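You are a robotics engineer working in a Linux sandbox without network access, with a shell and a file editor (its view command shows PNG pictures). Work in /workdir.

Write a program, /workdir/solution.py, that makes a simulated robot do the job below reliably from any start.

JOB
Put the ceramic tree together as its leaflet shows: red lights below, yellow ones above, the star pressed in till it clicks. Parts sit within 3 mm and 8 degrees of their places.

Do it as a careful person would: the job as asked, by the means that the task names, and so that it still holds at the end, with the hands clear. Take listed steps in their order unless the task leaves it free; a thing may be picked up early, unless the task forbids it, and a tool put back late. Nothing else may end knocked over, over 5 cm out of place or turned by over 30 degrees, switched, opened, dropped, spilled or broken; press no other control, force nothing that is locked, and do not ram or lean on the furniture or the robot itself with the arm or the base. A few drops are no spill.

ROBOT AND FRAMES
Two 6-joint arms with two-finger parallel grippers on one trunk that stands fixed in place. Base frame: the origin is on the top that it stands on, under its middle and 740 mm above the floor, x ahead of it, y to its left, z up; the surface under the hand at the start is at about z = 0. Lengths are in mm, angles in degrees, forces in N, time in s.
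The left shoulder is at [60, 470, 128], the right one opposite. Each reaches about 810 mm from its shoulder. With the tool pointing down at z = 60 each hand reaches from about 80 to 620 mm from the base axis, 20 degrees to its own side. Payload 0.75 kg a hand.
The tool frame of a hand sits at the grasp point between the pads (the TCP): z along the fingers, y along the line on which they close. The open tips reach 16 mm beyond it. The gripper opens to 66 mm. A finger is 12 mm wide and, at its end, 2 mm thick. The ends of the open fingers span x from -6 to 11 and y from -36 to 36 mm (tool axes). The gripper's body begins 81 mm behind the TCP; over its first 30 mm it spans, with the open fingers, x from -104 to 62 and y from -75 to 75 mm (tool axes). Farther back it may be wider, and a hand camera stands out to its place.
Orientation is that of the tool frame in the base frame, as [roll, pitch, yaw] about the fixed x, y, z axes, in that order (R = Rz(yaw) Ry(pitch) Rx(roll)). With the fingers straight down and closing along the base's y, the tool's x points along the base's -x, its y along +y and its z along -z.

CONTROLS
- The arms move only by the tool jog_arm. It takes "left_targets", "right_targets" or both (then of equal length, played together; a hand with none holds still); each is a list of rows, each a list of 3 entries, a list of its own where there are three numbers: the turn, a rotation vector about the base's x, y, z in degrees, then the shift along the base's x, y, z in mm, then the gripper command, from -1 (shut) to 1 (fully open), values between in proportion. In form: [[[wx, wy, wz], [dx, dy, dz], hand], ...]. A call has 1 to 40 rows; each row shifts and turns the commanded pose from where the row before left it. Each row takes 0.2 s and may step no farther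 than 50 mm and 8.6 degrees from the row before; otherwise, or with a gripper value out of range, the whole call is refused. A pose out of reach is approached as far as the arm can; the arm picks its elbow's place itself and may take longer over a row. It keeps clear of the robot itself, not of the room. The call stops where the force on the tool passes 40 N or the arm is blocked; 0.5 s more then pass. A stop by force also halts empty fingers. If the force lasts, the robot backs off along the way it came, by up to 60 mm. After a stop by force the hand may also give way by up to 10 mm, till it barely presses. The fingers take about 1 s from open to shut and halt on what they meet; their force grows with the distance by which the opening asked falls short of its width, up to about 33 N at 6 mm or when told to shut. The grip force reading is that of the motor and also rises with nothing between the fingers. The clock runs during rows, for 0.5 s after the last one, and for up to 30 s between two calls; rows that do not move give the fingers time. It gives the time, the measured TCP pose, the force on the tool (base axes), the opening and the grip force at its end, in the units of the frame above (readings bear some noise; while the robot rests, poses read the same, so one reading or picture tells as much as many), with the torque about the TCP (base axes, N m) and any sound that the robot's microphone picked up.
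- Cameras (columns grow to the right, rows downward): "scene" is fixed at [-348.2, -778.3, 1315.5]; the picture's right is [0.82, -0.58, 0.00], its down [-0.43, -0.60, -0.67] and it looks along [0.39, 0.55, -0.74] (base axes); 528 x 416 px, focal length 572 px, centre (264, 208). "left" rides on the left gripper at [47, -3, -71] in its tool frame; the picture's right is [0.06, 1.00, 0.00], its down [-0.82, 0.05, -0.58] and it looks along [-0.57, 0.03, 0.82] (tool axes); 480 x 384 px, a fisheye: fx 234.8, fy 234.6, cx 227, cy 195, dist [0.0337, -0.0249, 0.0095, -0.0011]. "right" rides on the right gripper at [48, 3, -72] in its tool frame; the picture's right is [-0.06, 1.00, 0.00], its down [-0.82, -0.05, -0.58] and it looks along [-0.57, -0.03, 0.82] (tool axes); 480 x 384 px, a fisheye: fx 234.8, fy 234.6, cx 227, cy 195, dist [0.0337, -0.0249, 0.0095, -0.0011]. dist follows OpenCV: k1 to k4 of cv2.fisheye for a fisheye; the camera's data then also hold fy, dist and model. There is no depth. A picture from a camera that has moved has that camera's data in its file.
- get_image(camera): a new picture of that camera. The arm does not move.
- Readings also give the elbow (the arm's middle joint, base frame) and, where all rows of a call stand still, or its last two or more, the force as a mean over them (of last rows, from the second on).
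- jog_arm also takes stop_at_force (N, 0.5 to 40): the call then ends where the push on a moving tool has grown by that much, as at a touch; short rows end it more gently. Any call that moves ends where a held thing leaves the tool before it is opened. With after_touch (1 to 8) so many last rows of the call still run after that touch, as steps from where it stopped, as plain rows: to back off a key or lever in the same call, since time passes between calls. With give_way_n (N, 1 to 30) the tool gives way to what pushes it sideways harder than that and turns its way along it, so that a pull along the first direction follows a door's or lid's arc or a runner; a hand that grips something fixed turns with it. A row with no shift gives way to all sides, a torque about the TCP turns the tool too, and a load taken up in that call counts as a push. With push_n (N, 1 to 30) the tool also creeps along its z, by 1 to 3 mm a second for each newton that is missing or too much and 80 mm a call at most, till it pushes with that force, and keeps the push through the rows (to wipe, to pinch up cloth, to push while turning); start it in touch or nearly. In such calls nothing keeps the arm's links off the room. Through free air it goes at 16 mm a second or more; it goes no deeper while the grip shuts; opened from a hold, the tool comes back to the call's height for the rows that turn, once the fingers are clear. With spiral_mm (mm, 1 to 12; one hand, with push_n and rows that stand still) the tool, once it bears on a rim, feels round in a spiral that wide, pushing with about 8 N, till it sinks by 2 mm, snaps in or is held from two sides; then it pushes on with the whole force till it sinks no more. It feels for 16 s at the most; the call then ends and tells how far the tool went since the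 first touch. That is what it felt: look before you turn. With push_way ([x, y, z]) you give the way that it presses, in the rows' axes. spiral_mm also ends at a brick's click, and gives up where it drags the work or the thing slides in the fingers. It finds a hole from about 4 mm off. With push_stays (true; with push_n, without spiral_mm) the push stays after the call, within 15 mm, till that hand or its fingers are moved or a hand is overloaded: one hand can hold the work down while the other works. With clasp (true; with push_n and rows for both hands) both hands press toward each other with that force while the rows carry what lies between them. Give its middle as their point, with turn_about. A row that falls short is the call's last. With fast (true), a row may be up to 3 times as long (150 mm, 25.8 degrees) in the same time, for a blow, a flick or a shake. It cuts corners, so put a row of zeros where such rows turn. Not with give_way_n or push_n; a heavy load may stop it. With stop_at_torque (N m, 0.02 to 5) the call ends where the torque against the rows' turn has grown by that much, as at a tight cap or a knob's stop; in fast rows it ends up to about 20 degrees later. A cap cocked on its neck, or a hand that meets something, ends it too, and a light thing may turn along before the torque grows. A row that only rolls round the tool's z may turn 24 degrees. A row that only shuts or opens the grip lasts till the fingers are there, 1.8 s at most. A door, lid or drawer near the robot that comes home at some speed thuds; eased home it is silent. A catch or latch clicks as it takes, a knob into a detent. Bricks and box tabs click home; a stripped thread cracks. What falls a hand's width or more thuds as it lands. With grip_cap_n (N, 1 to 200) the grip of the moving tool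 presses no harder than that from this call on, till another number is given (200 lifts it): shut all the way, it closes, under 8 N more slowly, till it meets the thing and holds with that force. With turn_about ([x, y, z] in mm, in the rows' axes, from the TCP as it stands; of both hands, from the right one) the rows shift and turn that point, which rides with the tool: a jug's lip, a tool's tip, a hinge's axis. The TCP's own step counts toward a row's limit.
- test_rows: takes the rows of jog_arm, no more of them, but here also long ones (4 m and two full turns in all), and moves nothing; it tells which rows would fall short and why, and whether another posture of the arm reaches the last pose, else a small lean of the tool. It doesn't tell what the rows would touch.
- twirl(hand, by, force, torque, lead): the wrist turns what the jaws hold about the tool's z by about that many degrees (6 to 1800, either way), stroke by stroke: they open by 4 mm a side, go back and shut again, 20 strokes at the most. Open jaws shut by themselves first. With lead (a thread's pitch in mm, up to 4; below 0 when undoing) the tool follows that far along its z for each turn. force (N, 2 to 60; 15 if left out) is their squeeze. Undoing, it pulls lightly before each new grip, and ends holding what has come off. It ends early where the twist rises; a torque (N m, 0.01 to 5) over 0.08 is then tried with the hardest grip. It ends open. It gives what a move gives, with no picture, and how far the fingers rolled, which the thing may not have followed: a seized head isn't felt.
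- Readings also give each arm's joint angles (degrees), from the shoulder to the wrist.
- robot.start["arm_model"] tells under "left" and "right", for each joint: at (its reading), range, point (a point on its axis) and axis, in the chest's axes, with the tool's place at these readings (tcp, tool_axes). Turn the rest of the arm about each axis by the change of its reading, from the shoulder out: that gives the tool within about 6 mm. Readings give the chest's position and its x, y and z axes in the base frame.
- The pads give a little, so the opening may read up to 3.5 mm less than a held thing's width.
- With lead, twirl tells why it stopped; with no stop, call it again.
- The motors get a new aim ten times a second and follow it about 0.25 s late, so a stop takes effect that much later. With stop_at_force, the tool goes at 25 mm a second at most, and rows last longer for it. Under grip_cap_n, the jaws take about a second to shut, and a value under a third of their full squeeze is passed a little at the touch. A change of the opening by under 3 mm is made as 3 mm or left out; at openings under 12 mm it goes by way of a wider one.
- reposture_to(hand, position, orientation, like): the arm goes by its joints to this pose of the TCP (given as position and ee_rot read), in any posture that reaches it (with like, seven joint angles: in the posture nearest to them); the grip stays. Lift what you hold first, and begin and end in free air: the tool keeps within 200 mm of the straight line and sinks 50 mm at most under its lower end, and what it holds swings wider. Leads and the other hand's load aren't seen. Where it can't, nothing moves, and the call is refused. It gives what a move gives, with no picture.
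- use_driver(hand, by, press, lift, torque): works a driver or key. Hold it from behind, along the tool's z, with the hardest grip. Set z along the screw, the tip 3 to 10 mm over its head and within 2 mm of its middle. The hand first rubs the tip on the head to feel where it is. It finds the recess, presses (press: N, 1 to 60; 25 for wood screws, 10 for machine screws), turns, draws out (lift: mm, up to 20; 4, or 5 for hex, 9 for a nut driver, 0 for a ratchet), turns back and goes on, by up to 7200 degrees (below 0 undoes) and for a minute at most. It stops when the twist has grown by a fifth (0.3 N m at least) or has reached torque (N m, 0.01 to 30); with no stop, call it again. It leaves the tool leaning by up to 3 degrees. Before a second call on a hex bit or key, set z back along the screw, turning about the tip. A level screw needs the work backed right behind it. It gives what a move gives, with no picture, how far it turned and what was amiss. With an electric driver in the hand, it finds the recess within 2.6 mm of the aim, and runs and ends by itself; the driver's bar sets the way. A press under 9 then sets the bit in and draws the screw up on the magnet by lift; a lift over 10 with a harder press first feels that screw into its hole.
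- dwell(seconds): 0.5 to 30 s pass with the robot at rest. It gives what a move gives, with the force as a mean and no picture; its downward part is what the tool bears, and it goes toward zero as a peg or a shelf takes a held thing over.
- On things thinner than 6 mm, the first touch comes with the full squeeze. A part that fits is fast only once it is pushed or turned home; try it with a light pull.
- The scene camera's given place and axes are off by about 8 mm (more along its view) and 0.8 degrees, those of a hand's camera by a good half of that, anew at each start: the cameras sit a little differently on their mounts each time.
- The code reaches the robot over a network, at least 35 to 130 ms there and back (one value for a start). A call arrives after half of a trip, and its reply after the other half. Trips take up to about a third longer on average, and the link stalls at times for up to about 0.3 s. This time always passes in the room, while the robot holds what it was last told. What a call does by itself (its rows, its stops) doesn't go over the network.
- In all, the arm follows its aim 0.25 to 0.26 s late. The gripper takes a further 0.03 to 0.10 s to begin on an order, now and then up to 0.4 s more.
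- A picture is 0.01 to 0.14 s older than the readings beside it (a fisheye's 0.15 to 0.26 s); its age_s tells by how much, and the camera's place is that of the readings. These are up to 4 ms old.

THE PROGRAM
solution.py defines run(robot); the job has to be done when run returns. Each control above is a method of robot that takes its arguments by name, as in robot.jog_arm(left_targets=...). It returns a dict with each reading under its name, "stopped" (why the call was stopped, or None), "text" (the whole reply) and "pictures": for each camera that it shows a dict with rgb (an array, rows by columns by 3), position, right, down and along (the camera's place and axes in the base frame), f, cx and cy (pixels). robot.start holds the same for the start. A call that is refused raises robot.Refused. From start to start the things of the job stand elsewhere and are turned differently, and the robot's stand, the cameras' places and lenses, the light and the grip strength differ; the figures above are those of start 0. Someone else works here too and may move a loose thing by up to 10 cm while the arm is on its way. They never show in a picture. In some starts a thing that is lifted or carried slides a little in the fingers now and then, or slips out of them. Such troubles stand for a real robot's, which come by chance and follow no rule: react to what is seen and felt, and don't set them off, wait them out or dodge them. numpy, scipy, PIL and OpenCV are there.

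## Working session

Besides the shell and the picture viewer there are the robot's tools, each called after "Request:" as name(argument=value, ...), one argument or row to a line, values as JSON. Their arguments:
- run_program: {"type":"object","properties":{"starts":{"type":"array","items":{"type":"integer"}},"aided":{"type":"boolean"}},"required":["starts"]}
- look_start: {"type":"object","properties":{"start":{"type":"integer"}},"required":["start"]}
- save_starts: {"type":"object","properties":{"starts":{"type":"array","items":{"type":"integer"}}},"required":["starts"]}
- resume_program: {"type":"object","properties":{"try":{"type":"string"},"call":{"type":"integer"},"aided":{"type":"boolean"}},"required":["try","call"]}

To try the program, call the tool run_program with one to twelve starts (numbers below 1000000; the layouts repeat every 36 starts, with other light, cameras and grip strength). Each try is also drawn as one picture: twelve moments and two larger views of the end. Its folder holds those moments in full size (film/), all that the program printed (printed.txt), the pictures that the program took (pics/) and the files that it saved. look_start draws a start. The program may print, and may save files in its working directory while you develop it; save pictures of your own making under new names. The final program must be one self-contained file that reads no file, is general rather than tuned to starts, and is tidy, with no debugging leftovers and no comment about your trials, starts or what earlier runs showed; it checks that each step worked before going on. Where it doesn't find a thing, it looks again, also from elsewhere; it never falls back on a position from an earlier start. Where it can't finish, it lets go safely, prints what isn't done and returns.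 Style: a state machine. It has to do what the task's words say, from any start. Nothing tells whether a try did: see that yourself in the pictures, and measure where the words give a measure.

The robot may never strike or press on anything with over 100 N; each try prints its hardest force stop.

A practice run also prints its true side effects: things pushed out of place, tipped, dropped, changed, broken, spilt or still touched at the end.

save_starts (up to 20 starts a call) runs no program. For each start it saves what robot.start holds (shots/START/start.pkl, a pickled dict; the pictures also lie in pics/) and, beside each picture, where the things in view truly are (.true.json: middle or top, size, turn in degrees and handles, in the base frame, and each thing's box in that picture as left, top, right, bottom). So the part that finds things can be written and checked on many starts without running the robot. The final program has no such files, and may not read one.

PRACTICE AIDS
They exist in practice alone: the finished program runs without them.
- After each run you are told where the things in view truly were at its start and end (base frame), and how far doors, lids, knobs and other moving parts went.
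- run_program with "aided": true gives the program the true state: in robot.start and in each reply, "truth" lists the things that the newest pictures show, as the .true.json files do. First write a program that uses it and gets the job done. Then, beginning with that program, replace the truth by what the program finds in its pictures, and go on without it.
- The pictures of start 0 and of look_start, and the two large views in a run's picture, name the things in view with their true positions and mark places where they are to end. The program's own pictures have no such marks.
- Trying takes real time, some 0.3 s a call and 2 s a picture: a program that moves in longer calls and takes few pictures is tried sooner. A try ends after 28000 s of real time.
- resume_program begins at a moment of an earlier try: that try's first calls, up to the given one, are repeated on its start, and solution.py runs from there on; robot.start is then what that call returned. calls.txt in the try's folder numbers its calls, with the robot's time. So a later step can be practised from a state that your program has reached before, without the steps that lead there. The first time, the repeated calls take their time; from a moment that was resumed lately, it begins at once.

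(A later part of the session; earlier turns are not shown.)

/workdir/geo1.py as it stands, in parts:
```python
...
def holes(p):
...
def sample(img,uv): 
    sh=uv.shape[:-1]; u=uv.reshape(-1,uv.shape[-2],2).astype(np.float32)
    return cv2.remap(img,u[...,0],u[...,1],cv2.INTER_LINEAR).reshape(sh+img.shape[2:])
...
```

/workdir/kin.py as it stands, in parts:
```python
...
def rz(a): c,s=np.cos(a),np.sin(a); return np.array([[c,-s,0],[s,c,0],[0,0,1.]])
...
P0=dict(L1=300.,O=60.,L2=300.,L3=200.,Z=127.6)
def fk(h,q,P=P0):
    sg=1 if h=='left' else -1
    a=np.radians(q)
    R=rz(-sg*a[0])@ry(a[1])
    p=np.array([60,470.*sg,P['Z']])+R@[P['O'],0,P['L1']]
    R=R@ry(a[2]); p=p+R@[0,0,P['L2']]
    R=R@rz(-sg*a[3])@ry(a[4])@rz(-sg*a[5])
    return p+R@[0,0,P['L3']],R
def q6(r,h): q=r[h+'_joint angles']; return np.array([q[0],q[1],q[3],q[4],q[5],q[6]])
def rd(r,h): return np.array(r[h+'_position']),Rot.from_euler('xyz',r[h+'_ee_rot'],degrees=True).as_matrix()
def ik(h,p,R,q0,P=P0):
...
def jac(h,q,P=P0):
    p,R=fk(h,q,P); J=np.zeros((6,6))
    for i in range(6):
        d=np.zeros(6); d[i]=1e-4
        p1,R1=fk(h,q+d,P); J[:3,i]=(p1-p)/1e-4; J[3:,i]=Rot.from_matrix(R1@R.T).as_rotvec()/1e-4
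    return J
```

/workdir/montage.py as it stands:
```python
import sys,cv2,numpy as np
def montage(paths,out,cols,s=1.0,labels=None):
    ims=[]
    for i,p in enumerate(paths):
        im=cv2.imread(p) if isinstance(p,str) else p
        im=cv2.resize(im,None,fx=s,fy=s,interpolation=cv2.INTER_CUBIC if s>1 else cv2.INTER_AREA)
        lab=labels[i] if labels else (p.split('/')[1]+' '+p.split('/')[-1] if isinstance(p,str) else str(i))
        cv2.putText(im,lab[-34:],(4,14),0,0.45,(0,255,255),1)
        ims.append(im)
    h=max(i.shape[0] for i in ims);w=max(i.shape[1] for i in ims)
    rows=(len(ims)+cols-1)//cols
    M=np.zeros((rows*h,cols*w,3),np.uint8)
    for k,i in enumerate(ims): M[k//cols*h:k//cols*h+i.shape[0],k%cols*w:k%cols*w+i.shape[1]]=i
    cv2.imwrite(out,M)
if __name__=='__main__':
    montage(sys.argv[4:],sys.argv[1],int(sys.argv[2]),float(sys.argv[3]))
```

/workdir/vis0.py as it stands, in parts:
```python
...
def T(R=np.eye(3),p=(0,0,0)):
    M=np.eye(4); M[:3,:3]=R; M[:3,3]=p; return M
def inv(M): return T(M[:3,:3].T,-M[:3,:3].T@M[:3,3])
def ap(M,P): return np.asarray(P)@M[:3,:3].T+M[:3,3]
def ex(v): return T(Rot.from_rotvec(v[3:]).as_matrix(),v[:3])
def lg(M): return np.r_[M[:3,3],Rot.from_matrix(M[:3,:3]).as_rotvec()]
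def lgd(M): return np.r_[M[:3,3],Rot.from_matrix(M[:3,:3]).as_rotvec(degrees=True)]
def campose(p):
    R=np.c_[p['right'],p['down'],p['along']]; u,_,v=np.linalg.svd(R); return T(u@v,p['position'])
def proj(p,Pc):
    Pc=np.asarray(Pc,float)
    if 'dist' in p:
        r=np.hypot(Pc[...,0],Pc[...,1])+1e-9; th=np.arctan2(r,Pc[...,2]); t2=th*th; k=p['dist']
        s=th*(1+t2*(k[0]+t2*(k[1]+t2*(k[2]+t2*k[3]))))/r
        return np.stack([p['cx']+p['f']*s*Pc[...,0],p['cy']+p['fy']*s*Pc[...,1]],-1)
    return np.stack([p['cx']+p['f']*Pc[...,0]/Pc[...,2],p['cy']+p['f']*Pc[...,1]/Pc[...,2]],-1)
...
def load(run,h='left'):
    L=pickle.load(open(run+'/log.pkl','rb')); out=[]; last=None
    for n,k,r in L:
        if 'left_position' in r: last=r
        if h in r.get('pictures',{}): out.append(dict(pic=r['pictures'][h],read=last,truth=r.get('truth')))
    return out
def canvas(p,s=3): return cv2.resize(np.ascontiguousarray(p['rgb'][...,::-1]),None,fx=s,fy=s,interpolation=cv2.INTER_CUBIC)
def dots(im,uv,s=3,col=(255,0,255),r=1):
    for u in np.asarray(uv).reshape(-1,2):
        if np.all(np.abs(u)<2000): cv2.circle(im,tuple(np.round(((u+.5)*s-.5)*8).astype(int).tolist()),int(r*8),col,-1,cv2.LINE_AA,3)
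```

View /workdir/tmp/a.png

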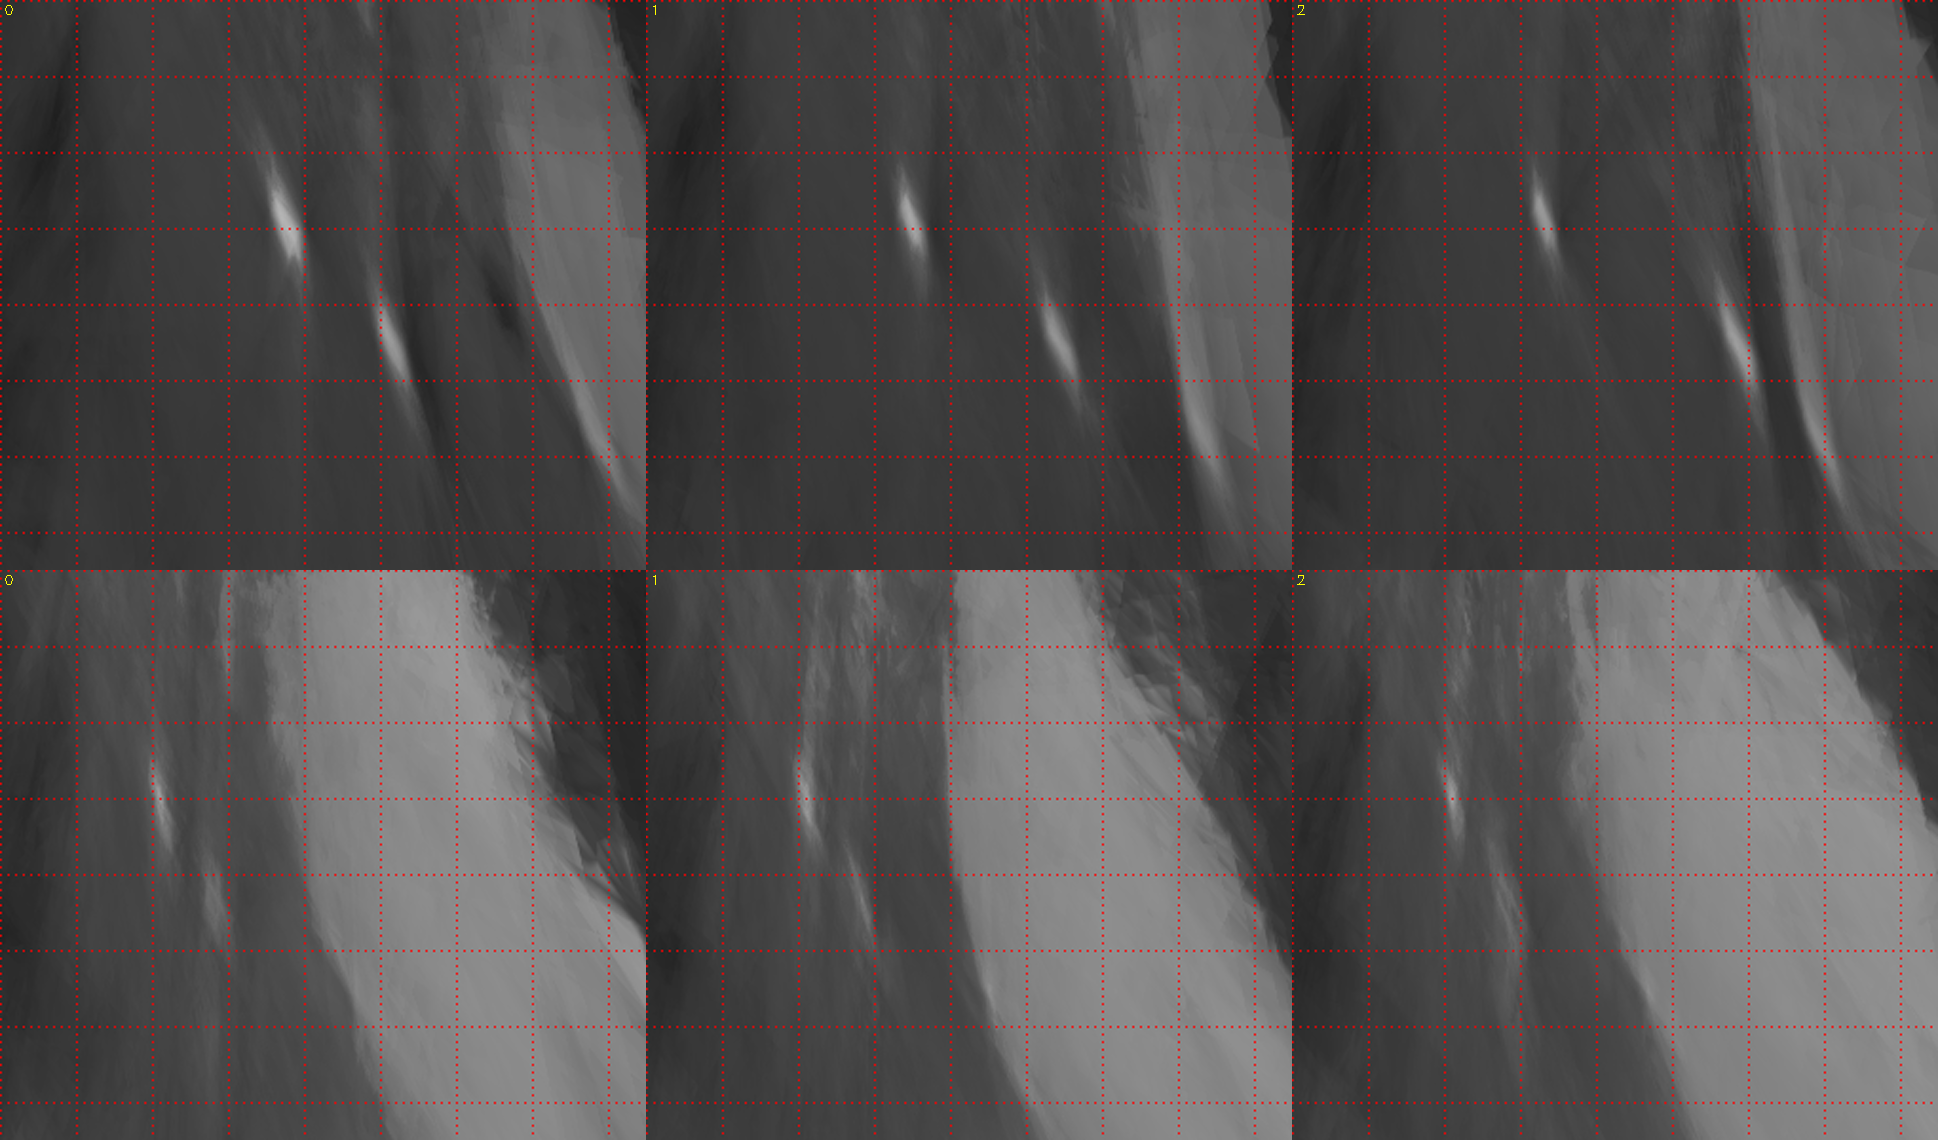

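```bash
cd /workdir; cat > geo2.py <<'E'
from geo1 import *
from scipy.sparse import lil_matrix
F=np.array([0,.125,.25,.375,.5])
def rim(n,ph,par,f):
    # par: r at 5 knots, z tip, z valley ; f: position in periods
    g=np.abs((f+.5)%1-.5); r=np.interp(g,F,par[:5]); s=(r-par[4])/(par[0]-par[4]); z=par[6]+(par[5]-par[6])*s
    a=2*np.pi*(f+ph)/n
    return np.stack([r*np.cos(a),r*np.sin(a),z],-1)
def mk(rt,rv,z): return [rt,rv+(rt-rv)*.6,rv+(rt-rv)*.28,rv+(rt-rv)*.07,rv,z-.5,z+.5]
FS=np.array([.08,.2,.33,.5,.67,.8,.92])
def visible(P,cam,n,phs,pars,top,sock):
    d=cam-P; d/=np.linalg.norm(d,axis=1,keepdims=True)
    Q=P[:,None]+d[:,None]*np.arange(4,70,2.)[None,:,None]
    r=np.hypot(Q[...,0],Q[...,1]); a=np.arctan2(Q[...,1],Q[...,0]); z=Q[...,2]; hid=np.zeros(r.shape,bool)
    for k in range(3):
        g=np.abs((a*n/2/np.pi-phs[k]+.5)%1-.5); rr=np.interp(g,F,pars[k][:5])+2.5; z0=pars[k][5]-2
        z1,r1=(pars[k+1][5]+2,pars[k+1][4]*.8) if k<2 else top[:2]
        t=np.clip((z-z0-4)/(z1-z0-4),0,1)
        own=(np.abs(P[:,2]-pars[k][5])<5)[:,None]
        hid|=(z>z0)&(z<z1)&(r<rr*(1-t)+r1*t-own*4)
    hid|=(z<top[2])&(z>top[0]-1)&(r<top[3])
    for s in sock: hid|=(z<s[2]+1)&(np.hypot(Q[...,0]-s[0],Q[...,1]-s[1])<9)
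    return ~hid.any(1)
def ridge(p,M,P,P2,rng):
    u=proj(p,ap(M,P)); t=proj(p,ap(M,P2))-u; t/=np.linalg.norm(t,axis=1,keepdims=True)+1e-9; nn=np.c_[-t[:,1],t[:,0]]
    g=p['rgb'][...,2].astype(np.float32); s=np.arange(-rng-6,rng+6.01,.5)
    pr=np.mean([sample(g,u[:,None]+t[:,None]*o+nn[:,None]*s[None,:,None]) for o in (-.7,0,.7)],0)
    sg=np.clip(1.2*p['f']/np.linalg.norm(ap(M,P),axis=1).mean(),1,2.2)*2
    from scipy.ndimage import gaussian_filter1d as gf
    d2=-gf(pr,sg,axis=1,order=2)*sg*sg
    sc=d2*np.exp(-(s/rng/1.5)**2); sc[:,np.abs(s)>rng]=-9
    j=sc.argmax(1).clip(1,len(s)-2); i=np.arange(len(j)); a,b,c=d2[i,j-1],d2[i,j],d2[i,j+1]
    ok=(b>8)&(b>=a)&(b>=c)&(u[:,0]>3)&(u[:,0]<476)&(u[:,1]>3)&(u[:,1]<380)
    off=s[j]+.25*(a-c)/np.minimum(a-2*b+c,-1e-6)
    fm=sample(cv2.dilate(fing,np.ones((9,9))),u[None])[0]>0.1
    return u+nn*off[:,None],nn,ok&~fm
V=load('runs/006_start25')
fing=(np.percentile([v['pic']['rgb'].max(2) for v in V[8:]],85,axis=0)<75).astype(np.float32)
cfg={'large':dict(idx=range(8,19),c=(308,564),yaw=97,n=12,phs=[0,.5,0],pars=[mk(88,80,6),mk(68,61,24),mk(47.5,43,41)],S=[76,30],sp=0,top=(52,24,67,24)),
'medium':dict(idx=range(19,29),c=(433,100),yaw=101,n=10,phs=[0,.5,0],pars=[mk(57,50,8),mk(39,35,26),mk(31,29,39)],S=[48,30],sp=45,top=(48,22,63,24)),
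'small':dict(idx=range(29,40),c=(454,347),yaw=174,n=7,phs=[0,.5,0],pars=[mk(36,31,2),mk(29,25,19),mk(20,17.5,35)],S=[0,60],sp=0,top=(47,10,61,11))}
if __name__=='__main__':
  import sys
  out={}
  for name,c in cfg.items():
    O=T(rz(np.radians(c['yaw'])),(*c['c'],0)); n=c['n']; idx=list(c['idx'])
    def socks(S):
        if name=='small': return np.array([[0,0,S[1]]])
        a=np.radians(c['sp']+np.arange(4)*90); return np.c_[S[0]*np.cos(a),S[0]*np.sin(a),[S[1]]*4]
    Ms=[];Hs=[]
    for i in idx:
        p=V[i]['pic']; M0=inv(campose(p))@O@ex(np.array([0,0,0,0,0,-.038])); S=socks(c['S'])
        if name=='small':
            u=proj(p,ap(M0,S))[0]; g=cv2.GaussianBlur(p['rgb'][...,1].astype(np.float32),(0,0),1.2); x,y=u.astype(int)
            w=g[y-16:y+10,x-12:x+12]; yy,xx=np.unravel_index(w.argmin(),w.shape); x,y=x-12+xx,y-16+yy
            w=g[y-6:y+7,x-6:x+7]; ww=np.clip((w.min()+np.median(w))/2-w,0,None); yy,xx=np.mgrid[-6:7,-6:7]; H=np.array([[x+(ww*xx).sum()/ww.sum(),y+(ww*yy).sum()/ww.sum()]])
        else: H=holes(p)
        u=proj(p,ap(M0,S)); d=np.linalg.norm(u[:,None]-H[None],axis=2); ok=d.min(1)<(16 if name!='small' else 30); H=H[d.argmin(1)]
        if i==22: ok[np.argmax(d.min(1))]=False
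        r=least_squares(lambda v:np.r_[(proj(p,ap(M0@ex(v),S))-H)[ok].ravel(),v[3:]*30,v[:3]*.05],np.zeros(6),x_scale=[1,1,1,.01,.01,.01]); Ms.append(M0@ex(r.x)); Hs.append((H,ok))
    pars=np.array(c['pars'],float); S=np.array(c['S'],float)
    f=(np.arange(n)[:,None]+FS).ravel()
    for it,rng in enumerate((5,4,3,3,2,2)):
        ms=[]
        for i,M in zip(idx,Ms):
            m=[]
            for k in range(3):
                P=rim(n,c['phs'][k],pars[k],f); u,nn,ok=ridge(V[i]['pic'],M,P,rim(n,c['phs'][k],pars[k],f+.01),rng)
                ok&=visible(P,inv(M)[:3,3],n,c['phs'],pars,c['top'],socks(S) if name!='small' else [])
                m.append((u[ok],nn[ok],f[ok]))
            ms.append(m)
        def fun(x):
            pp=x[:21].reshape(3,7); SS=x[21:23]; r=[]
            for j,(i,M) in enumerate(zip(idx,Ms)):
                M=M@ex(x[23+6*j:29+6*j]); p=V[i]['pic']
                for k in range(3):
                    u,nn,ff=ms[j][k]; r.append(((proj(p,ap(M,rim(n,c['phs'][k],pp[k],ff)))-u)*nn).sum(1))
                r.append(2*(proj(p,ap(M,socks(SS)))-Hs[j][0])[Hs[j][1]].ravel())
            r.append([(pp[0,0]-{'large':88,'medium':62,'small':36}[name])*10,(pp[0,5]-2)*10,SS[0]*(name=='small')])
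            return np.concatenate(r)
        r=least_squares(fun,np.r_[pars.ravel(),S,np.zeros(6*len(idx))],loss='cauchy' if it>1 else 'soft_l1',f_scale=.6,x_scale='jac',max_nfev=12)
        pars=r.x[:21].reshape(3,7); S=r.x[21:23]; Ms=[M@ex(r.x[23+6*j:29+6*j]) for j,M in enumerate(Ms)]
    print(name,len(r.fun),np.median(np.abs(r.fun)),'\n',pars,S)
    ims=[]
    for j,(i,M) in enumerate(zip(idx,Ms)):
        print(i,lgd(inv(O)@campose(V[i]['pic'])@M))
        if j in (1,3,5):
            im=canvas(V[i]['pic'],3)
            for k in range(3): dots(im,proj(V[i]['pic'],ap(M,rim(n,c['phs'][k],pars[k],ms[j][k][2]))),r=1.5)
            dots(im,proj(V[i]['pic'],ap(M,socks(S))),r=1.5); ims.append(im[:620,370:1030])
    montage(ims,f'tmp/{name}.png',3,1); out[name]=(pars,S,dict(zip(idx,Ms)))
  pickle.dump(out,open('tmp/geo.pkl','wb'))
  cv2.imwrite('tmp/a.png',np.vstack([cv2.imread(f'tmp/{n}.png') for n in cfg]))
E
time python3 geo2.py
```

```text
large 420 0.49001155797690843 
 [[ 88.   186.92  94.71 137.7  125.9    2.    -3.5 ]
 [ 90.37 116.34  92.08 104.8   95.95  17.65  16.63]
 [-20.18  99.79  51.16  91.62  65.66  24.16  40.05]] [120.54  21.98]
8 [  -0.02  -20.55 -131.66    0.83   -0.99   -2.41]
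9 [ -1.58 -23.05 -93.06   0.74  -0.42  -2.56]
10 [-23.66  -4.82 -90.5    0.36  -0.75  -2.56]
11 [-51.97 -11.63 -72.82  -0.34  -1.1   -2.34]
12 [-12.45  24.43 -90.51  -0.07  -0.92  -2.55]
13 [-29.5   45.16 -71.06  -0.74   0.09  -2.37]
14 [ -21.97   -2.25 -129.92    0.4    -1.17   -2.17]
15 [ -5.83 -50.32 -75.44   1.35  -1.34  -2.35]
16 [ 31.25 -44.44 -72.26   1.58  -0.98  -2.23]
17 [ 15.   -20.65 -90.58   0.97  -0.09  -2.56]
18 [  -0.83  -20.54 -133.13    1.21   -0.57   -2.46]
medium 460 0.24921947258802252 
 [[68.81 52.07 58.23 54.56 54.06  1.86 18.06]
 [38.93 37.94 38.88 36.46 38.65 23.64 23.92]
 [30.86 31.25 31.26 31.42 31.35 38.47 43.26]] [49.12 33.03]
19 [ 2.12  2.31  4.78  0.38 -0.47 -1.93]
20 [ 1.96  2.16 -1.02  0.52 -0.67 -1.94]
21 [ 5.7  -0.59 -1.3  -0.1  -1.26 -1.91]
22 [ 2.35  0.84 -6.71 -3.92 -4.74  0.46]
23 [ 5.05 -4.91 -0.22 -0.96 -0.69 -2.01]
24 [ 7.05 -0.82  5.27 -0.23 -0.95 -1.78]
25 [ 3.27  2.69 -1.74  0.43 -1.44 -1.8 ]
26 [ 0.7   1.54 -1.38  0.52 -1.44 -1.65]
27 [-0.34  1.1  -0.91  0.74 -0.23 -2.  ]
28 [ 2.59  2.14  6.04 -0.15 -0.57 -1.82]
small 602 0.32357920301869647 
 [[36.   36.46 33.95 34.28 33.74  2.    2.82]
 [34.27 27.76 29.99 27.28 27.89 12.69 15.7 ]
 [19.56 21.26 20.27 20.54 20.46 41.77 33.77]] [-0.   54.32]
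29 [ 3.79 -1.56  3.6   0.03 -2.41 -5.09]
30 [ 2.96 -1.11  1.56 -0.02 -2.16 -3.79]
31 [ 3.29 -3.33  1.99 -1.65 -1.57  2.95]
32 [ 1.66 -0.24  0.7  -0.93 -0.28  2.29]
33 [ 0.99 -2.67  0.91 -0.15  0.29 -4.18]
34 [ 3.21 -0.09  3.84  1.14 -1.99  1.27]
35 [ 3.33 -4.94  5.17 -1.54 -1.42  3.22]
36 [-0.26 -2.02  1.58 -1.4  -0.33 -2.04]
37 [-0.37 -3.16  1.98 -0.85 -1.12 -8.03]
38 [ 2.07 -0.42  1.84  0.4  -2.05 -5.8 ]
39 [ 3.77 -2.23  6.11 -0.57 -2.   -3.31]
real	0m27.947s
user	0m36.314s
sys	0m0.804s
```

View /workdir/tmp/a.png

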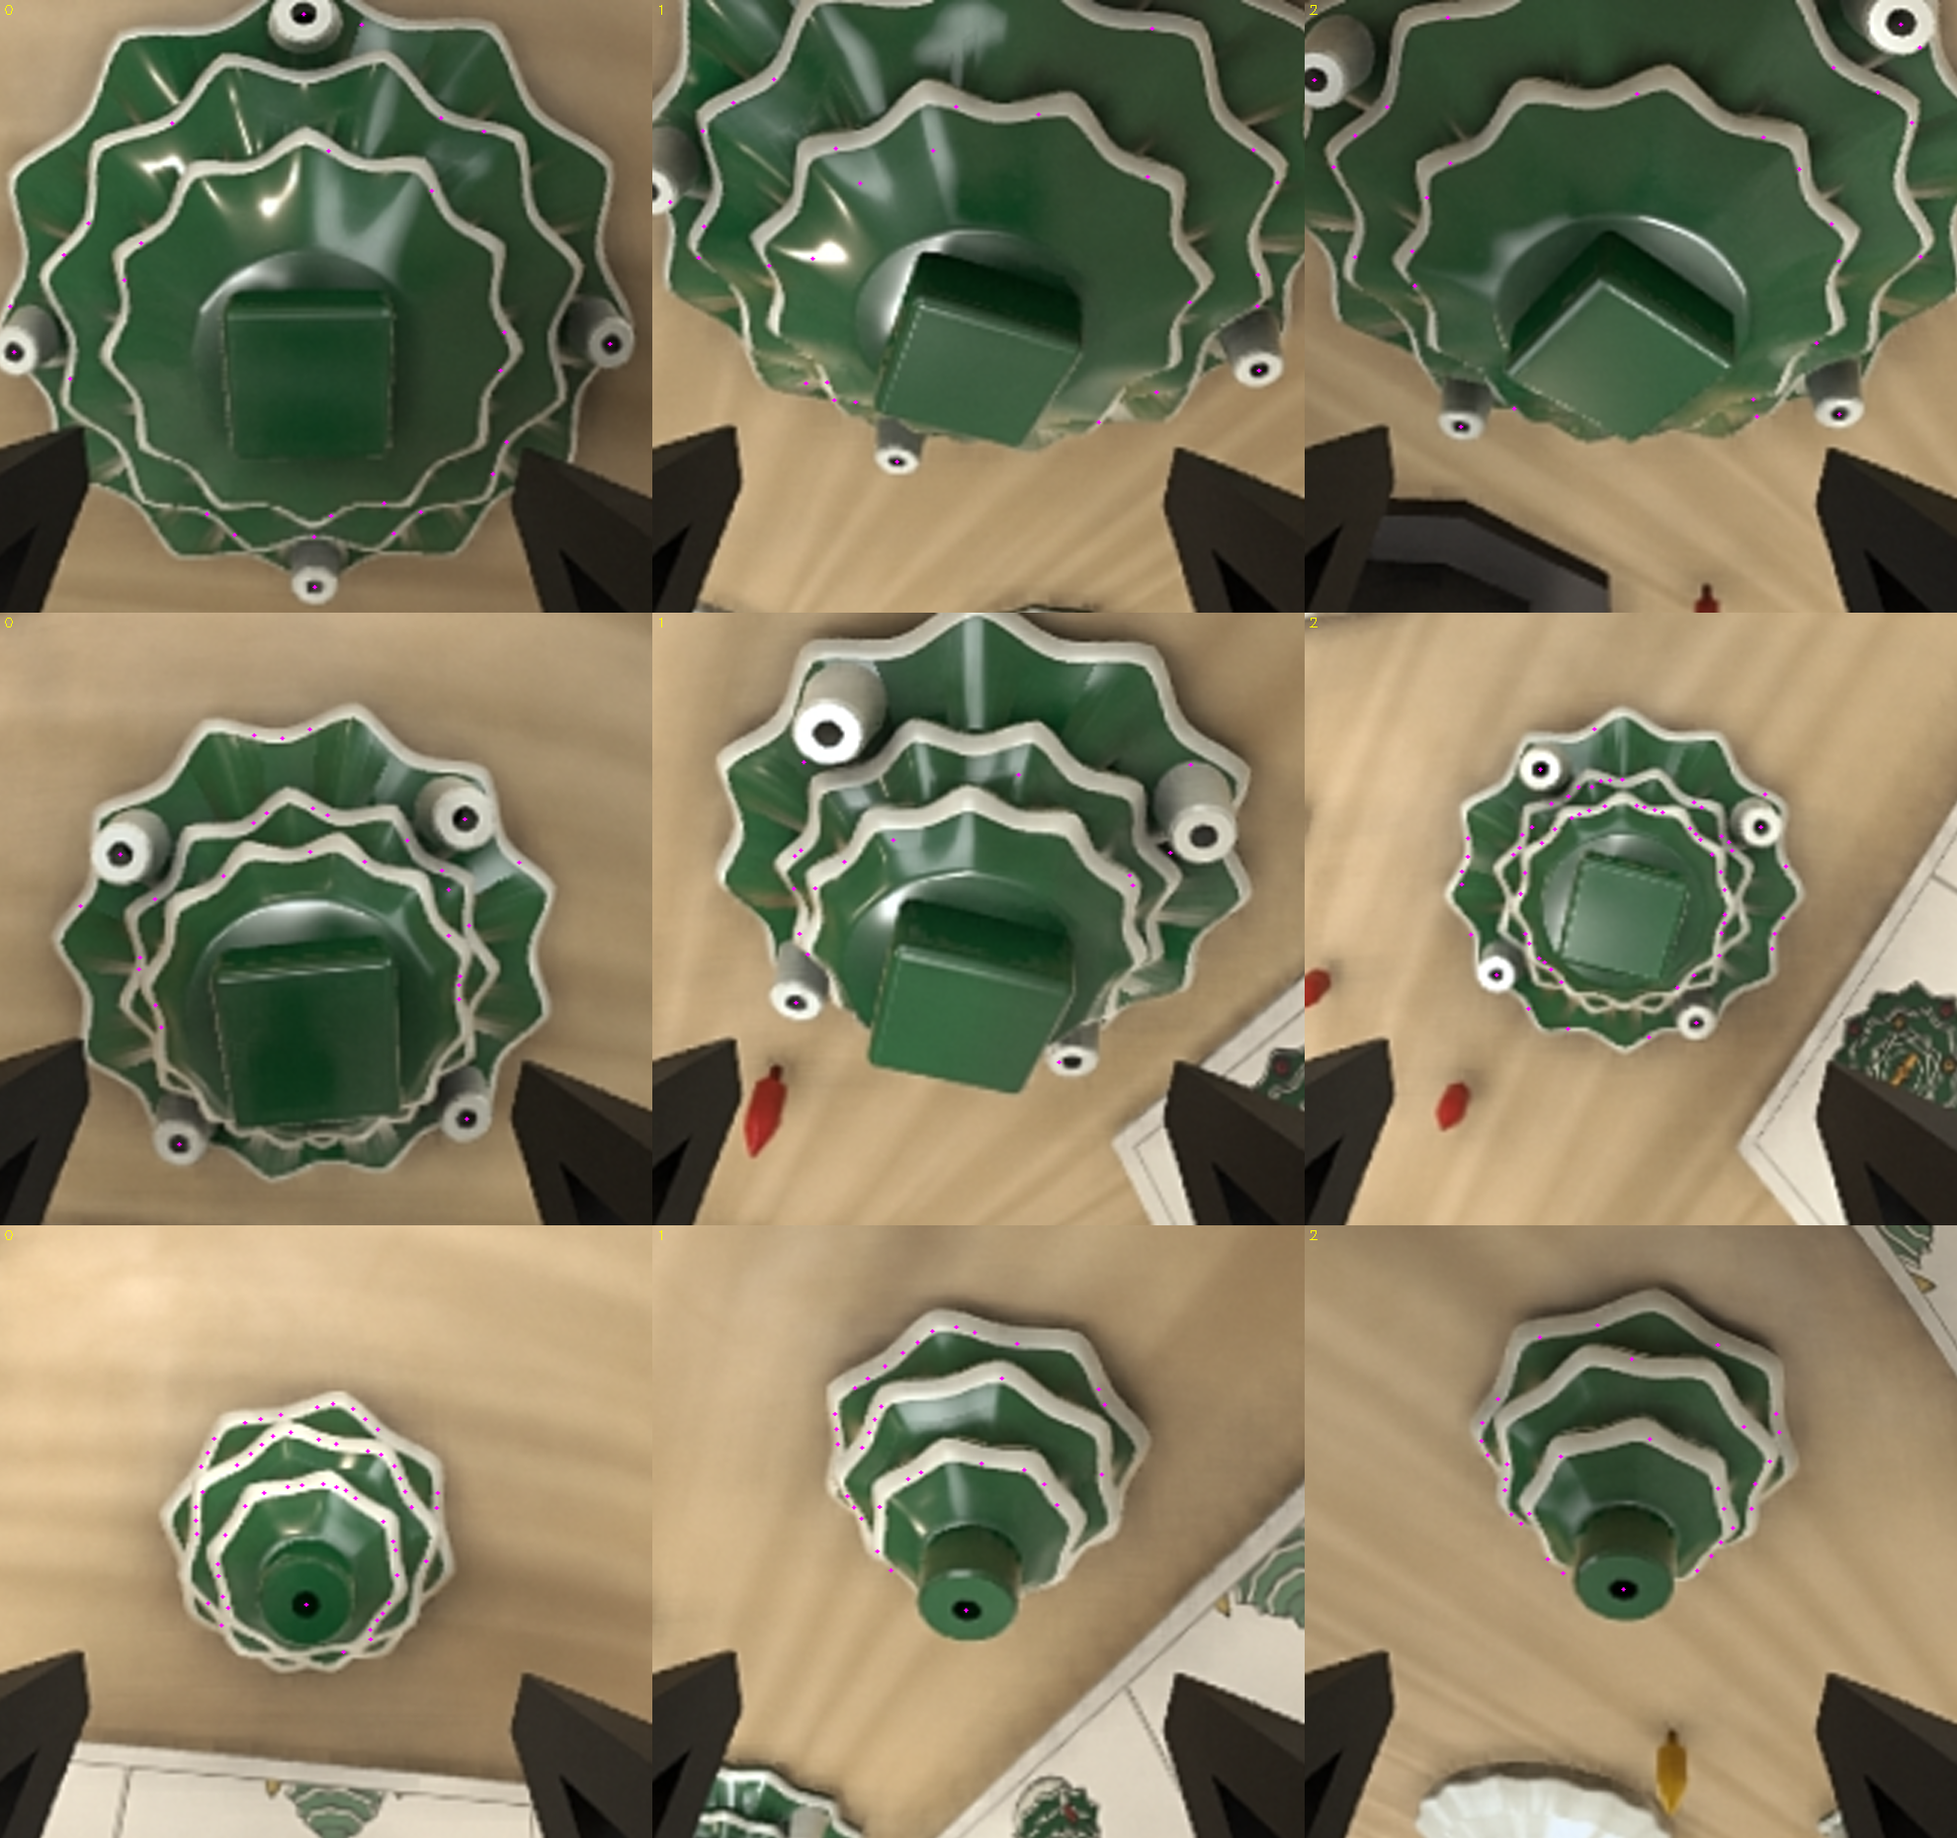

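```bash
cd /workdir; cat > geo3.py <<'E'
from geo1 import *
V=load('runs/006_start25'); res=pickle.load(open('tmp/poses.pkl','rb'))
out=pickle.load(open('tmp/geo.pkl','rb'))
ims=[]
for i,M,zf,R in ((8,res['large'][0][1],lambda r:np.interp(r,[45,64,85],[41,24,6]),100),(24,dict(res['medium'])[24],lambda r:np.interp(r,[30,37,53],[39,26,8]),65),(35,campose(V[35]['pic']),lambda r:np.interp(r,[19,27,35],[35,19,2]),45)):
    if i==35: M=inv(M)@T(rz(np.radians(174)),(454,347,0))@T(p=(3.3,-4.9,0))
    rr,aa=np.meshgrid(np.linspace(R,R*.2,300),np.radians(np.arange(0,360,.2)),indexing='ij')
    P=np.stack([rr*np.cos(aa),rr*np.sin(aa),zf(rr)],-1)
    im=sample(V[i]['pic']['rgb'][...,::-1].copy(),proj(V[i]['pic'],ap(M,P))); im[::3,::150]=(0,0,255); ims.append(im)
cv2.imwrite('tmp/a.png',np.vstack(ims))
E
python3 geo3.py
```

```text
(no output)
```

View /workdir/tmp/a.png

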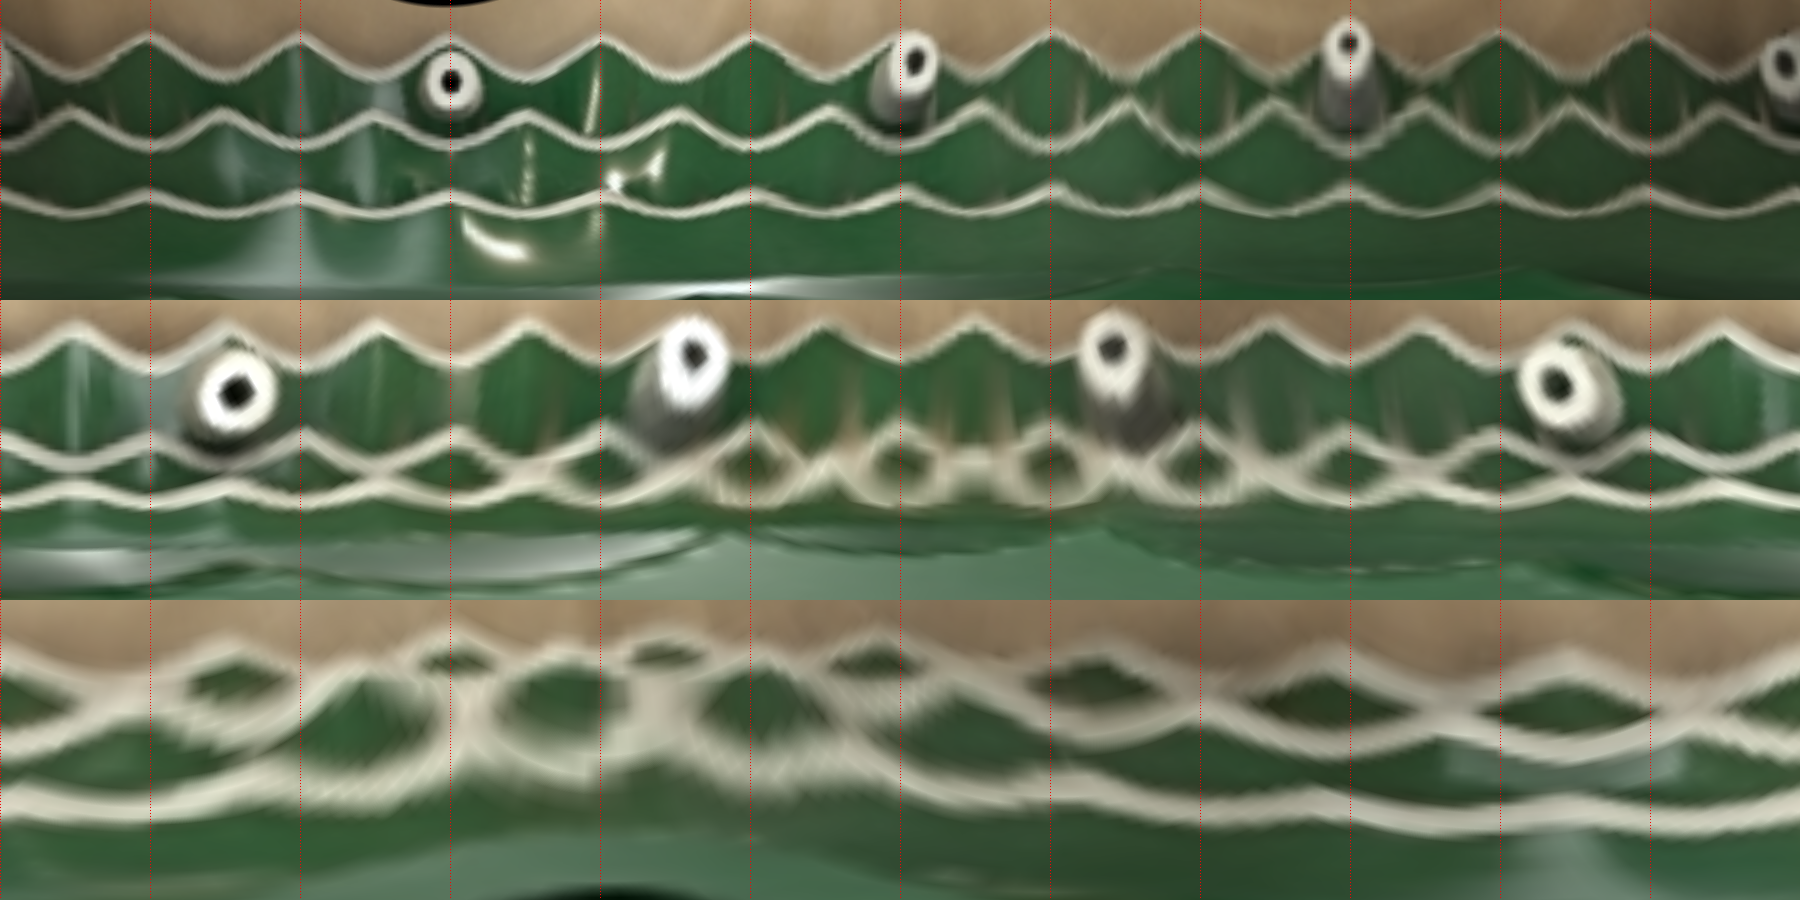

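```bash
cd /workdir; sed -i "s/yaw=101,n=10,phs=\[0,.5,0\],pars=\[mk(57,50,8),mk(39,35,26),mk(31,29,39)\],S=\[48,30\]/yaw=101,n=12,phs=[.5,0,.5],pars=[mk(62,55.5,2),mk(46,40,20),mk(34,31,36)],S=[50,26]/; s/yaw=174,n=7/yaw=174,n=8/; s/mk(88,80,6),mk(68,61,24),mk(47.5,43,41)\],S=\[76,30\]/mk(88,78,2),mk(68,59,20),mk(47.5,42,37)],S=[76,26]/; s/mk(36,31,2),mk(29,25,19),mk(20,17.5,35)/mk(36,32,2),mk(29,25,19),mk(20,18,35)/" geo2.py
python3 - <<'E'
import re
s=open('/workdir/geo2.py').read()
s=s.replace("                ok&=visible(","                n1=ok.sum()\n                ok&=visible(").replace("                m.append((u[ok],nn[ok],f[ok]))","                m.append((u[ok],nn[ok],f[ok]))\n                if it==0 and i==idx[1]: print(k,n1,ok.sum())")
s=s.replace("r.append([(pp[0,0]","r.append(((pp-np.array(c['pars']))*.3).ravel())\n            r.append([(pp[0,0]")
s=s.replace("if i==22: ok[np.argmax(d.min(1))]=False","if i==22: ok[d.argmin(1)==np.bincount(d.argmin(1)).argmax()]&=np.bincount(d.argmin(1)).max()<2; ok&=d.min(1)<11")
s=s.replace("loss='cauchy' if it>1 else 'soft_l1'","loss='soft_l1'")
open('/workdir/geo2.py','w').write(s)
E
time python3 geo2.py
```

```text
0 50 37
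1 66 65
2 74 74
large 1995 0.09124020652453554 
 [[88.   84.02 81.37 78.04 77.45  2.01  2.6 ]
 [67.97 65.16 62.96 60.49 59.96 13.96 14.65]
 [47.11 44.78 43.99 42.22 42.02 30.7  30.42]] [74.54 18.96]
8 [ 1.13  5.36 14.91  0.92 -0.66 -2.41]
9 [ 0.51  4.47 10.71  0.89 -0.67 -2.54]
10 [ 3.09  2.8  10.64  0.31 -0.93 -2.5 ]
11 [ 1.9   2.45  9.41 -0.28 -1.07 -2.33]
12 [ 3.71 -0.28 10.74 -0.   -0.83 -2.51]
13 [ 1.79 -0.66 10.5  -0.68  0.09 -2.31]
14 [ 4.49  2.87 14.67  0.35 -1.   -2.13]
15 [ 0.1   4.63  8.77  1.09 -1.37 -2.29]
16 [-0.69  3.56  9.28  1.46 -0.72 -2.27]
17 [-1.79  3.65 10.64  0.87 -0.2  -2.52]
18 [ 1.06  5.58 15.2   0.9  -0.65 -2.47]
0 57 37
1 61 35
2 79 51
medium 1587 0.1033399275624444 
 [[62.   61.72 58.4  56.93 56.14  2.01  2.19]
 [44.64 40.73 40.74 38.43 38.56 14.5  15.23]
 [34.52 33.55 32.85 31.87 31.72 29.25 28.78]] [50.91 18.97]
19 [ 2.01  0.68 11.3   0.43 -0.64 -1.9 ]
20 [ 1.7   0.41  7.7   0.41 -0.66 -1.96]
21 [ 4.05 -0.8   7.78 -0.12 -0.98 -1.96]
22 [ 3.47 -0.79  6.7  -0.75 -1.34 -1.83]
23 [ 4.12 -3.32  8.4  -0.67 -0.62 -1.94]
24 [ 5.51 -1.05 11.57 -0.13 -1.07 -1.81]
25 [ 2.33 -1.1   7.49  0.5  -1.5  -1.84]
26 [ 1.7  -1.35  8.12  1.01 -0.78 -1.78]
27 [ 0.43 -0.49  7.86  0.47 -0.2  -2.01]
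28 [ 2.36  0.67 12.01  0.44 -0.66 -1.79]
0 43 27
1 36 25
2 40 32
small 1209 0.09175870215318202 
 [[36.   33.68 33.26 31.75 31.83  2.01  2.76]
 [29.42 28.25 27.5  26.4  26.22 14.24 13.91]
 [20.25 19.39 19.21 18.49 18.46 27.31 27.03]] [ 0.   47.52]
29 [ 5.98 -1.3  26.55 -0.61 -0.97 -1.65]
30 [ 5.59 -0.81 19.48 -0.53 -1.01 -1.69]
31 [ 4.12 -6.19 19.52 -1.21 -0.48 -1.71]
32 [ 4.33 -7.77 15.49 -1.87  0.41 -1.22]
33 [-1.91 -6.41 19.31 -0.81  0.48 -1.81]
34 [-3.68 -5.96 17.16 -0.45  1.13 -1.52]
35 [ 3.88 -7.24 26.29 -1.05 -0.41 -1.59]
36 [ 7.65 -0.85 15.98 -1.3  -1.42 -1.36]
37 [ 5.36  3.16 17.   -0.3  -1.6  -1.63]
38 [ 3.83  2.48 19.46  0.08 -1.   -1.71]
39 [ 5.98 -1.52 27.8  -0.53 -0.89 -1.61]
real	0m23.150s
user	0m34.351s
sys	0m0.598s
```

```bash
cd /workdir; cat > cal1.py <<'E'
from geo1 import *
import kin
kin.P0['Z']=128.3
V=load('runs/006_start25'); out=pickle.load(open('tmp/geo.pkl','rb'))
pos={'large':(308,564,97),'medium':(433,100,101),'small':(454,347,174)}
h='left'
TC=np.mean([lg(inv(T(*rd(v['read'],h)[::-1]))@campose(v['pic'])) for v in V],0); TC=ex(TC); print(lgd(TC))
D=[]
for k,(n,(pars,S,Ms)) in enumerate(out.items()):
    for i,M in Ms.items():
        X=campose(V[i]['pic'])@inv(TC); q=ik(h,X[:3,3],X[:3,:3],q6(V[i]['read'],h)); D.append((k,n,i,q,M))
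def grav(q):
    a=np.radians(q); p,R=fk(h,q); 
    J=jac(h,q); return J[2]*57.3/400  # moment arm of the tcp
def fun(x,mode,show=False):
    r=[]
    for k,n,i,q,M in D:
        dq=x[:6]+(x[12:18]*grav(q) if mode>0 else 0)
        if mode>1: dq=dq+x[39:45]*(q-qm)/100
        p,R=fk(h,q+dq); C=ex(np.r_[x[33:36],np.radians(x[36:39])])@T(R,p)@ex(np.r_[x[6:9],np.radians(x[9:12])])@TC
        o=x[18+5*k:23+5*k]; Ms=M.copy(); Ms[:3,3]*=1+o[4]/100
        O=T(rz(np.radians(pos[n][2]+o[3])),(pos[n][0]+o[0],pos[n][1]+o[1],o[2]))
        e=lgd(inv(O)@C@Ms); r.append(e/[.3,.3,.4,.2,.2,.1])
        if show: print(n,i,q,e)
    pr=np.r_[[3]*6,[5]*3,[.5]*3,[3]*6,[.3,.3,20,.3,10]*3,[.01]*6,[3]*6]
    return np.r_[np.concatenate(r),x/pr]
qm=np.mean([d[3] for d in D],0)
for mode in (0,1,2):
    r=least_squares(fun,np.zeros(45),args=(mode,)); x=r.x
    print(mode,r.cost,'\ndq',x[:6],'cam',x[6:12],'\nsag',x[12:18],'gain',x[39:45],'\n',x[18:33].reshape(3,5))
    if mode==1: fun(x,mode,True)
E
python3 cal1.py
```

```text
[ 47.37  -2.63 -71.78 -28.07 -26.35  83.58]
0 72.87117088287899 
dq [ 0.06 -0.05 -0.28  0.37  0.08  2.  ] cam [ 1.37  0.96 -7.78  0.14 -0.74 -0.06] 
sag [-0.  0. -0. -0. -0. -0.] gain [0. 0. 0. 0. 0. 0.] 
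 [[ 0.56 -0.67  8.61 -0.34  6.29]
 [ 0.63  0.12  9.62  0.07  4.59]
 [ 0.28 -0.27  8.99  0.43 11.7 ]]
1 60.66340396125907 
dq [ 0.05 -0.3   0.26  0.39  0.19  1.97] cam [  1.23   0.98 -10.06   0.14  -0.69  -0.05] 
sag [ 0.   -0.1   0.74  0.63  0.12 -0.  ] gain [0. 0. 0. 0. 0. 0.] 
 [[ 0.25 -0.81 11.89 -0.37  6.19]
 [ 0.46  0.32 13.02  0.05  4.63]
 [ 0.03 -0.19 12.14  0.4  11.8 ]]
large 8 [-20.87 -17.33 114.64   0.39  82.83 -21.02] [-0.15 -0.02  0.04 -0.15 -0.14 -0.01]
large 9 [-21.01 -13.97 126.21   0.4   67.47 -21.29] [ 0.06 -0.01 -0.06 -0.14 -0.16 -0.04]
large 10 [-21.34 -13.12 126.13   0.9   68.39 -91.7 ] [-0.13 -0.24  0.   -0.04  0.02  0.01]
large 11 [ -42.26   -7.07  125.03   23.99   74.99 -121.12] [-0.14 -0.   -0.32  0.1   0.07 -0.07]
large 12 [ -20.86  -12.12  124.85   -0.25   69.43 -160.62] [ 0.65  0.21  0.04  0.31 -0.33 -0.01]
large 13 [ -26.04    6.82  108.11    5.39   91.1  -167.21] [-0.14 -0.14  0.04  0.23 -0.06 -0.07]
large 14 [-21.39 -16.15 114.01   0.76  83.78 -91.36] [-0.36 -0.15 -0.12 -0.04 -0.04  0.28]
large 15 [-33.77 -30.99 144.62  19.39  47.26 -45.1 ] [-0.22  0.19 -0.01 -0.05 -0.12 -0.06]
large 16 [ -9.13 -32.04 146.06 -17.88  45.56  41.07] [-0.11 -0.03  0.2  -0.12 -0.02  0.01]
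large 17 [-20.83 -14.3  127.24   0.23  66.9   19.04] [-0.19  0.02  0.1  -0.14 -0.17 -0.01]
large 18 [-21.25 -17.15 113.77   0.52  84.43 -20.95] [-0.09  0.01  0.1  -0.15 -0.17 -0.07]
medium 19 [ 44.99  39.41  38.27  -0.11 102.88  44.98] [ 0.01  0.16 -0.13 -0.07  0.04 -0.05]
medium 20 [44.98 37.63 57.25 -0.12 86.59 44.98] [-0.06 -0.06  0.   -0.1  -0.    0.  ]
medium 21 [ 44.41  37.48  57.47   0.85  86.57 -25.42] [-0.09 -0.25  0.02  0.06  0.1   0.02]
medium 22 [ 38.33  19.58  91.27  17.66  50.52 -40.42] [ 0.07 -0.2   0.26  0.17  0.03 -0.  ]
medium 23 [ 44.15  36.99  56.23   0.92  88.48 -95.43] [ 0.   -0.08  0.2   0.15 -0.01  0.02]
medium 24 [ 44.29  38.46  39.18   0.79 103.04 -25.58] [ 0.39  0.33 -0.04  0.06  0.02  0.04]
medium 25 [ 53.99  23.39  84.59 -23.68  59.66  63.46] [ 0.02 -0.14 -0.13  0.06  0.03 -0.  ]
medium 26 [ 56.18  37.23  60.74 -25.57  86.4   98.19] [-0.   -0.03 -0.28  0.02  0.08 -0.  ]
medium 27 [45.04 37.37 57.49 -1.04 86.96 85.22] [-0.27 -0.27  0.15 -0.09 -0.01 -0.06]
medium 28 [ 44.79  39.42  35.45  -0.33 105.48  45.07] [ 0.15  0.01 -0.06 -0.05  0.01  0.04]
small 29 [17.09 11.43 83.18 -0.   86.3  17.64] [-0.04 -0.05 -0.05 -0.15 -0.07 -0.04]
small 30 [17.09 12.88 94.28  0.01 72.5  17.51] [ 0.06  0.03 -0.04 -0.04 -0.12  0.01]
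small 31 [ 16.94  13.13  94.41   0.9   73.4  -52.92] [ 0.22 -0.03  0.23 -0.14 -0.14 -0.01]
small 32 [  3.6    6.5  109.28  27.68  58.6  -79.86] [-0.28 -0.28 -0.39 -0.39  0.14  0.26]
small 33 [  16.87   13.76   93.39    0.49   75.   -122.85] [ 0.08  0.02 -0.02 -0.05  0.08 -0.1 ]
small 34 [   6.78   27.25   77.43   17.81   94.78 -134.71] [ 0.    0.8   0.2  -0.2   0.09 -0.14]
small 35 [ 17.11  11.78  83.33   0.65  87.21 -52.91] [ 0.14 -0.1  -0.08 -0.01 -0.05  0.05]
small 36 [ 22.82  -1.9  119.26 -14.38  41.11  31.81] [-0.03  0.1  -0.43 -0.02 -0.32  0.17]
small 37 [ 31.42   6.46 108.58 -28.04  60.21  84.21] [ 0.18  0.09 -0.21  0.21 -0.2  -0.12]
small 38 [17.62 12.57 95.18 -0.46 72.42 57.78] [-0.04  0.12  0.24  0.1  -0.22 -0.02]
small 39 [17.26 11.25 82.21  0.09 88.02 17.44] [-0.35 -0.51  0.56 -0.08  0.01 -0.01]
2 48.99579902741603 
dq [-0.02 -0.12  0.05  0.41  0.31  1.98] cam [ 0.99  0.96 -9.94  0.13 -0.65 -0.05] 
sag [ 0.    0.17  0.51 -0.15  1.    0.  ] gain [ 0.41  0.03 -0.27  0.79 -0.57  0.01] 
 [[ 0.18 -0.01 13.23 -0.16  5.82]
 [-0.1   0.   14.59 -0.    4.36]
 [-0.01  0.1  13.71  0.46 11.39]]
```

```bash
cd /workdir; python3 - <<'E'
from geo1 import *
V=load('runs/006_start25')
print([v['read']['left_opening'] for v in V[:9]])
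ims=[]
for i in (1,3,5):
    p=V[i]['pic']; im=canvas(p,4); im=(255*(im/255.)**.55).astype(np.uint8)
    im[::80,::4]=(0,0,255); im[::4,::80]=(0,0,255)
    ims.append(im[480:1536])
cv2.imwrite('tmp/a.png',ims[0]); cv2.imwrite('tmp/b.png',np.hstack([ims[1][:,480:1440],ims[2][:,480:1440]]))
E
```

```text
[66.0, 66.0, 49.9, 32.9, 17.0, 6.0, 0.0, 66.0, 66.0]
```

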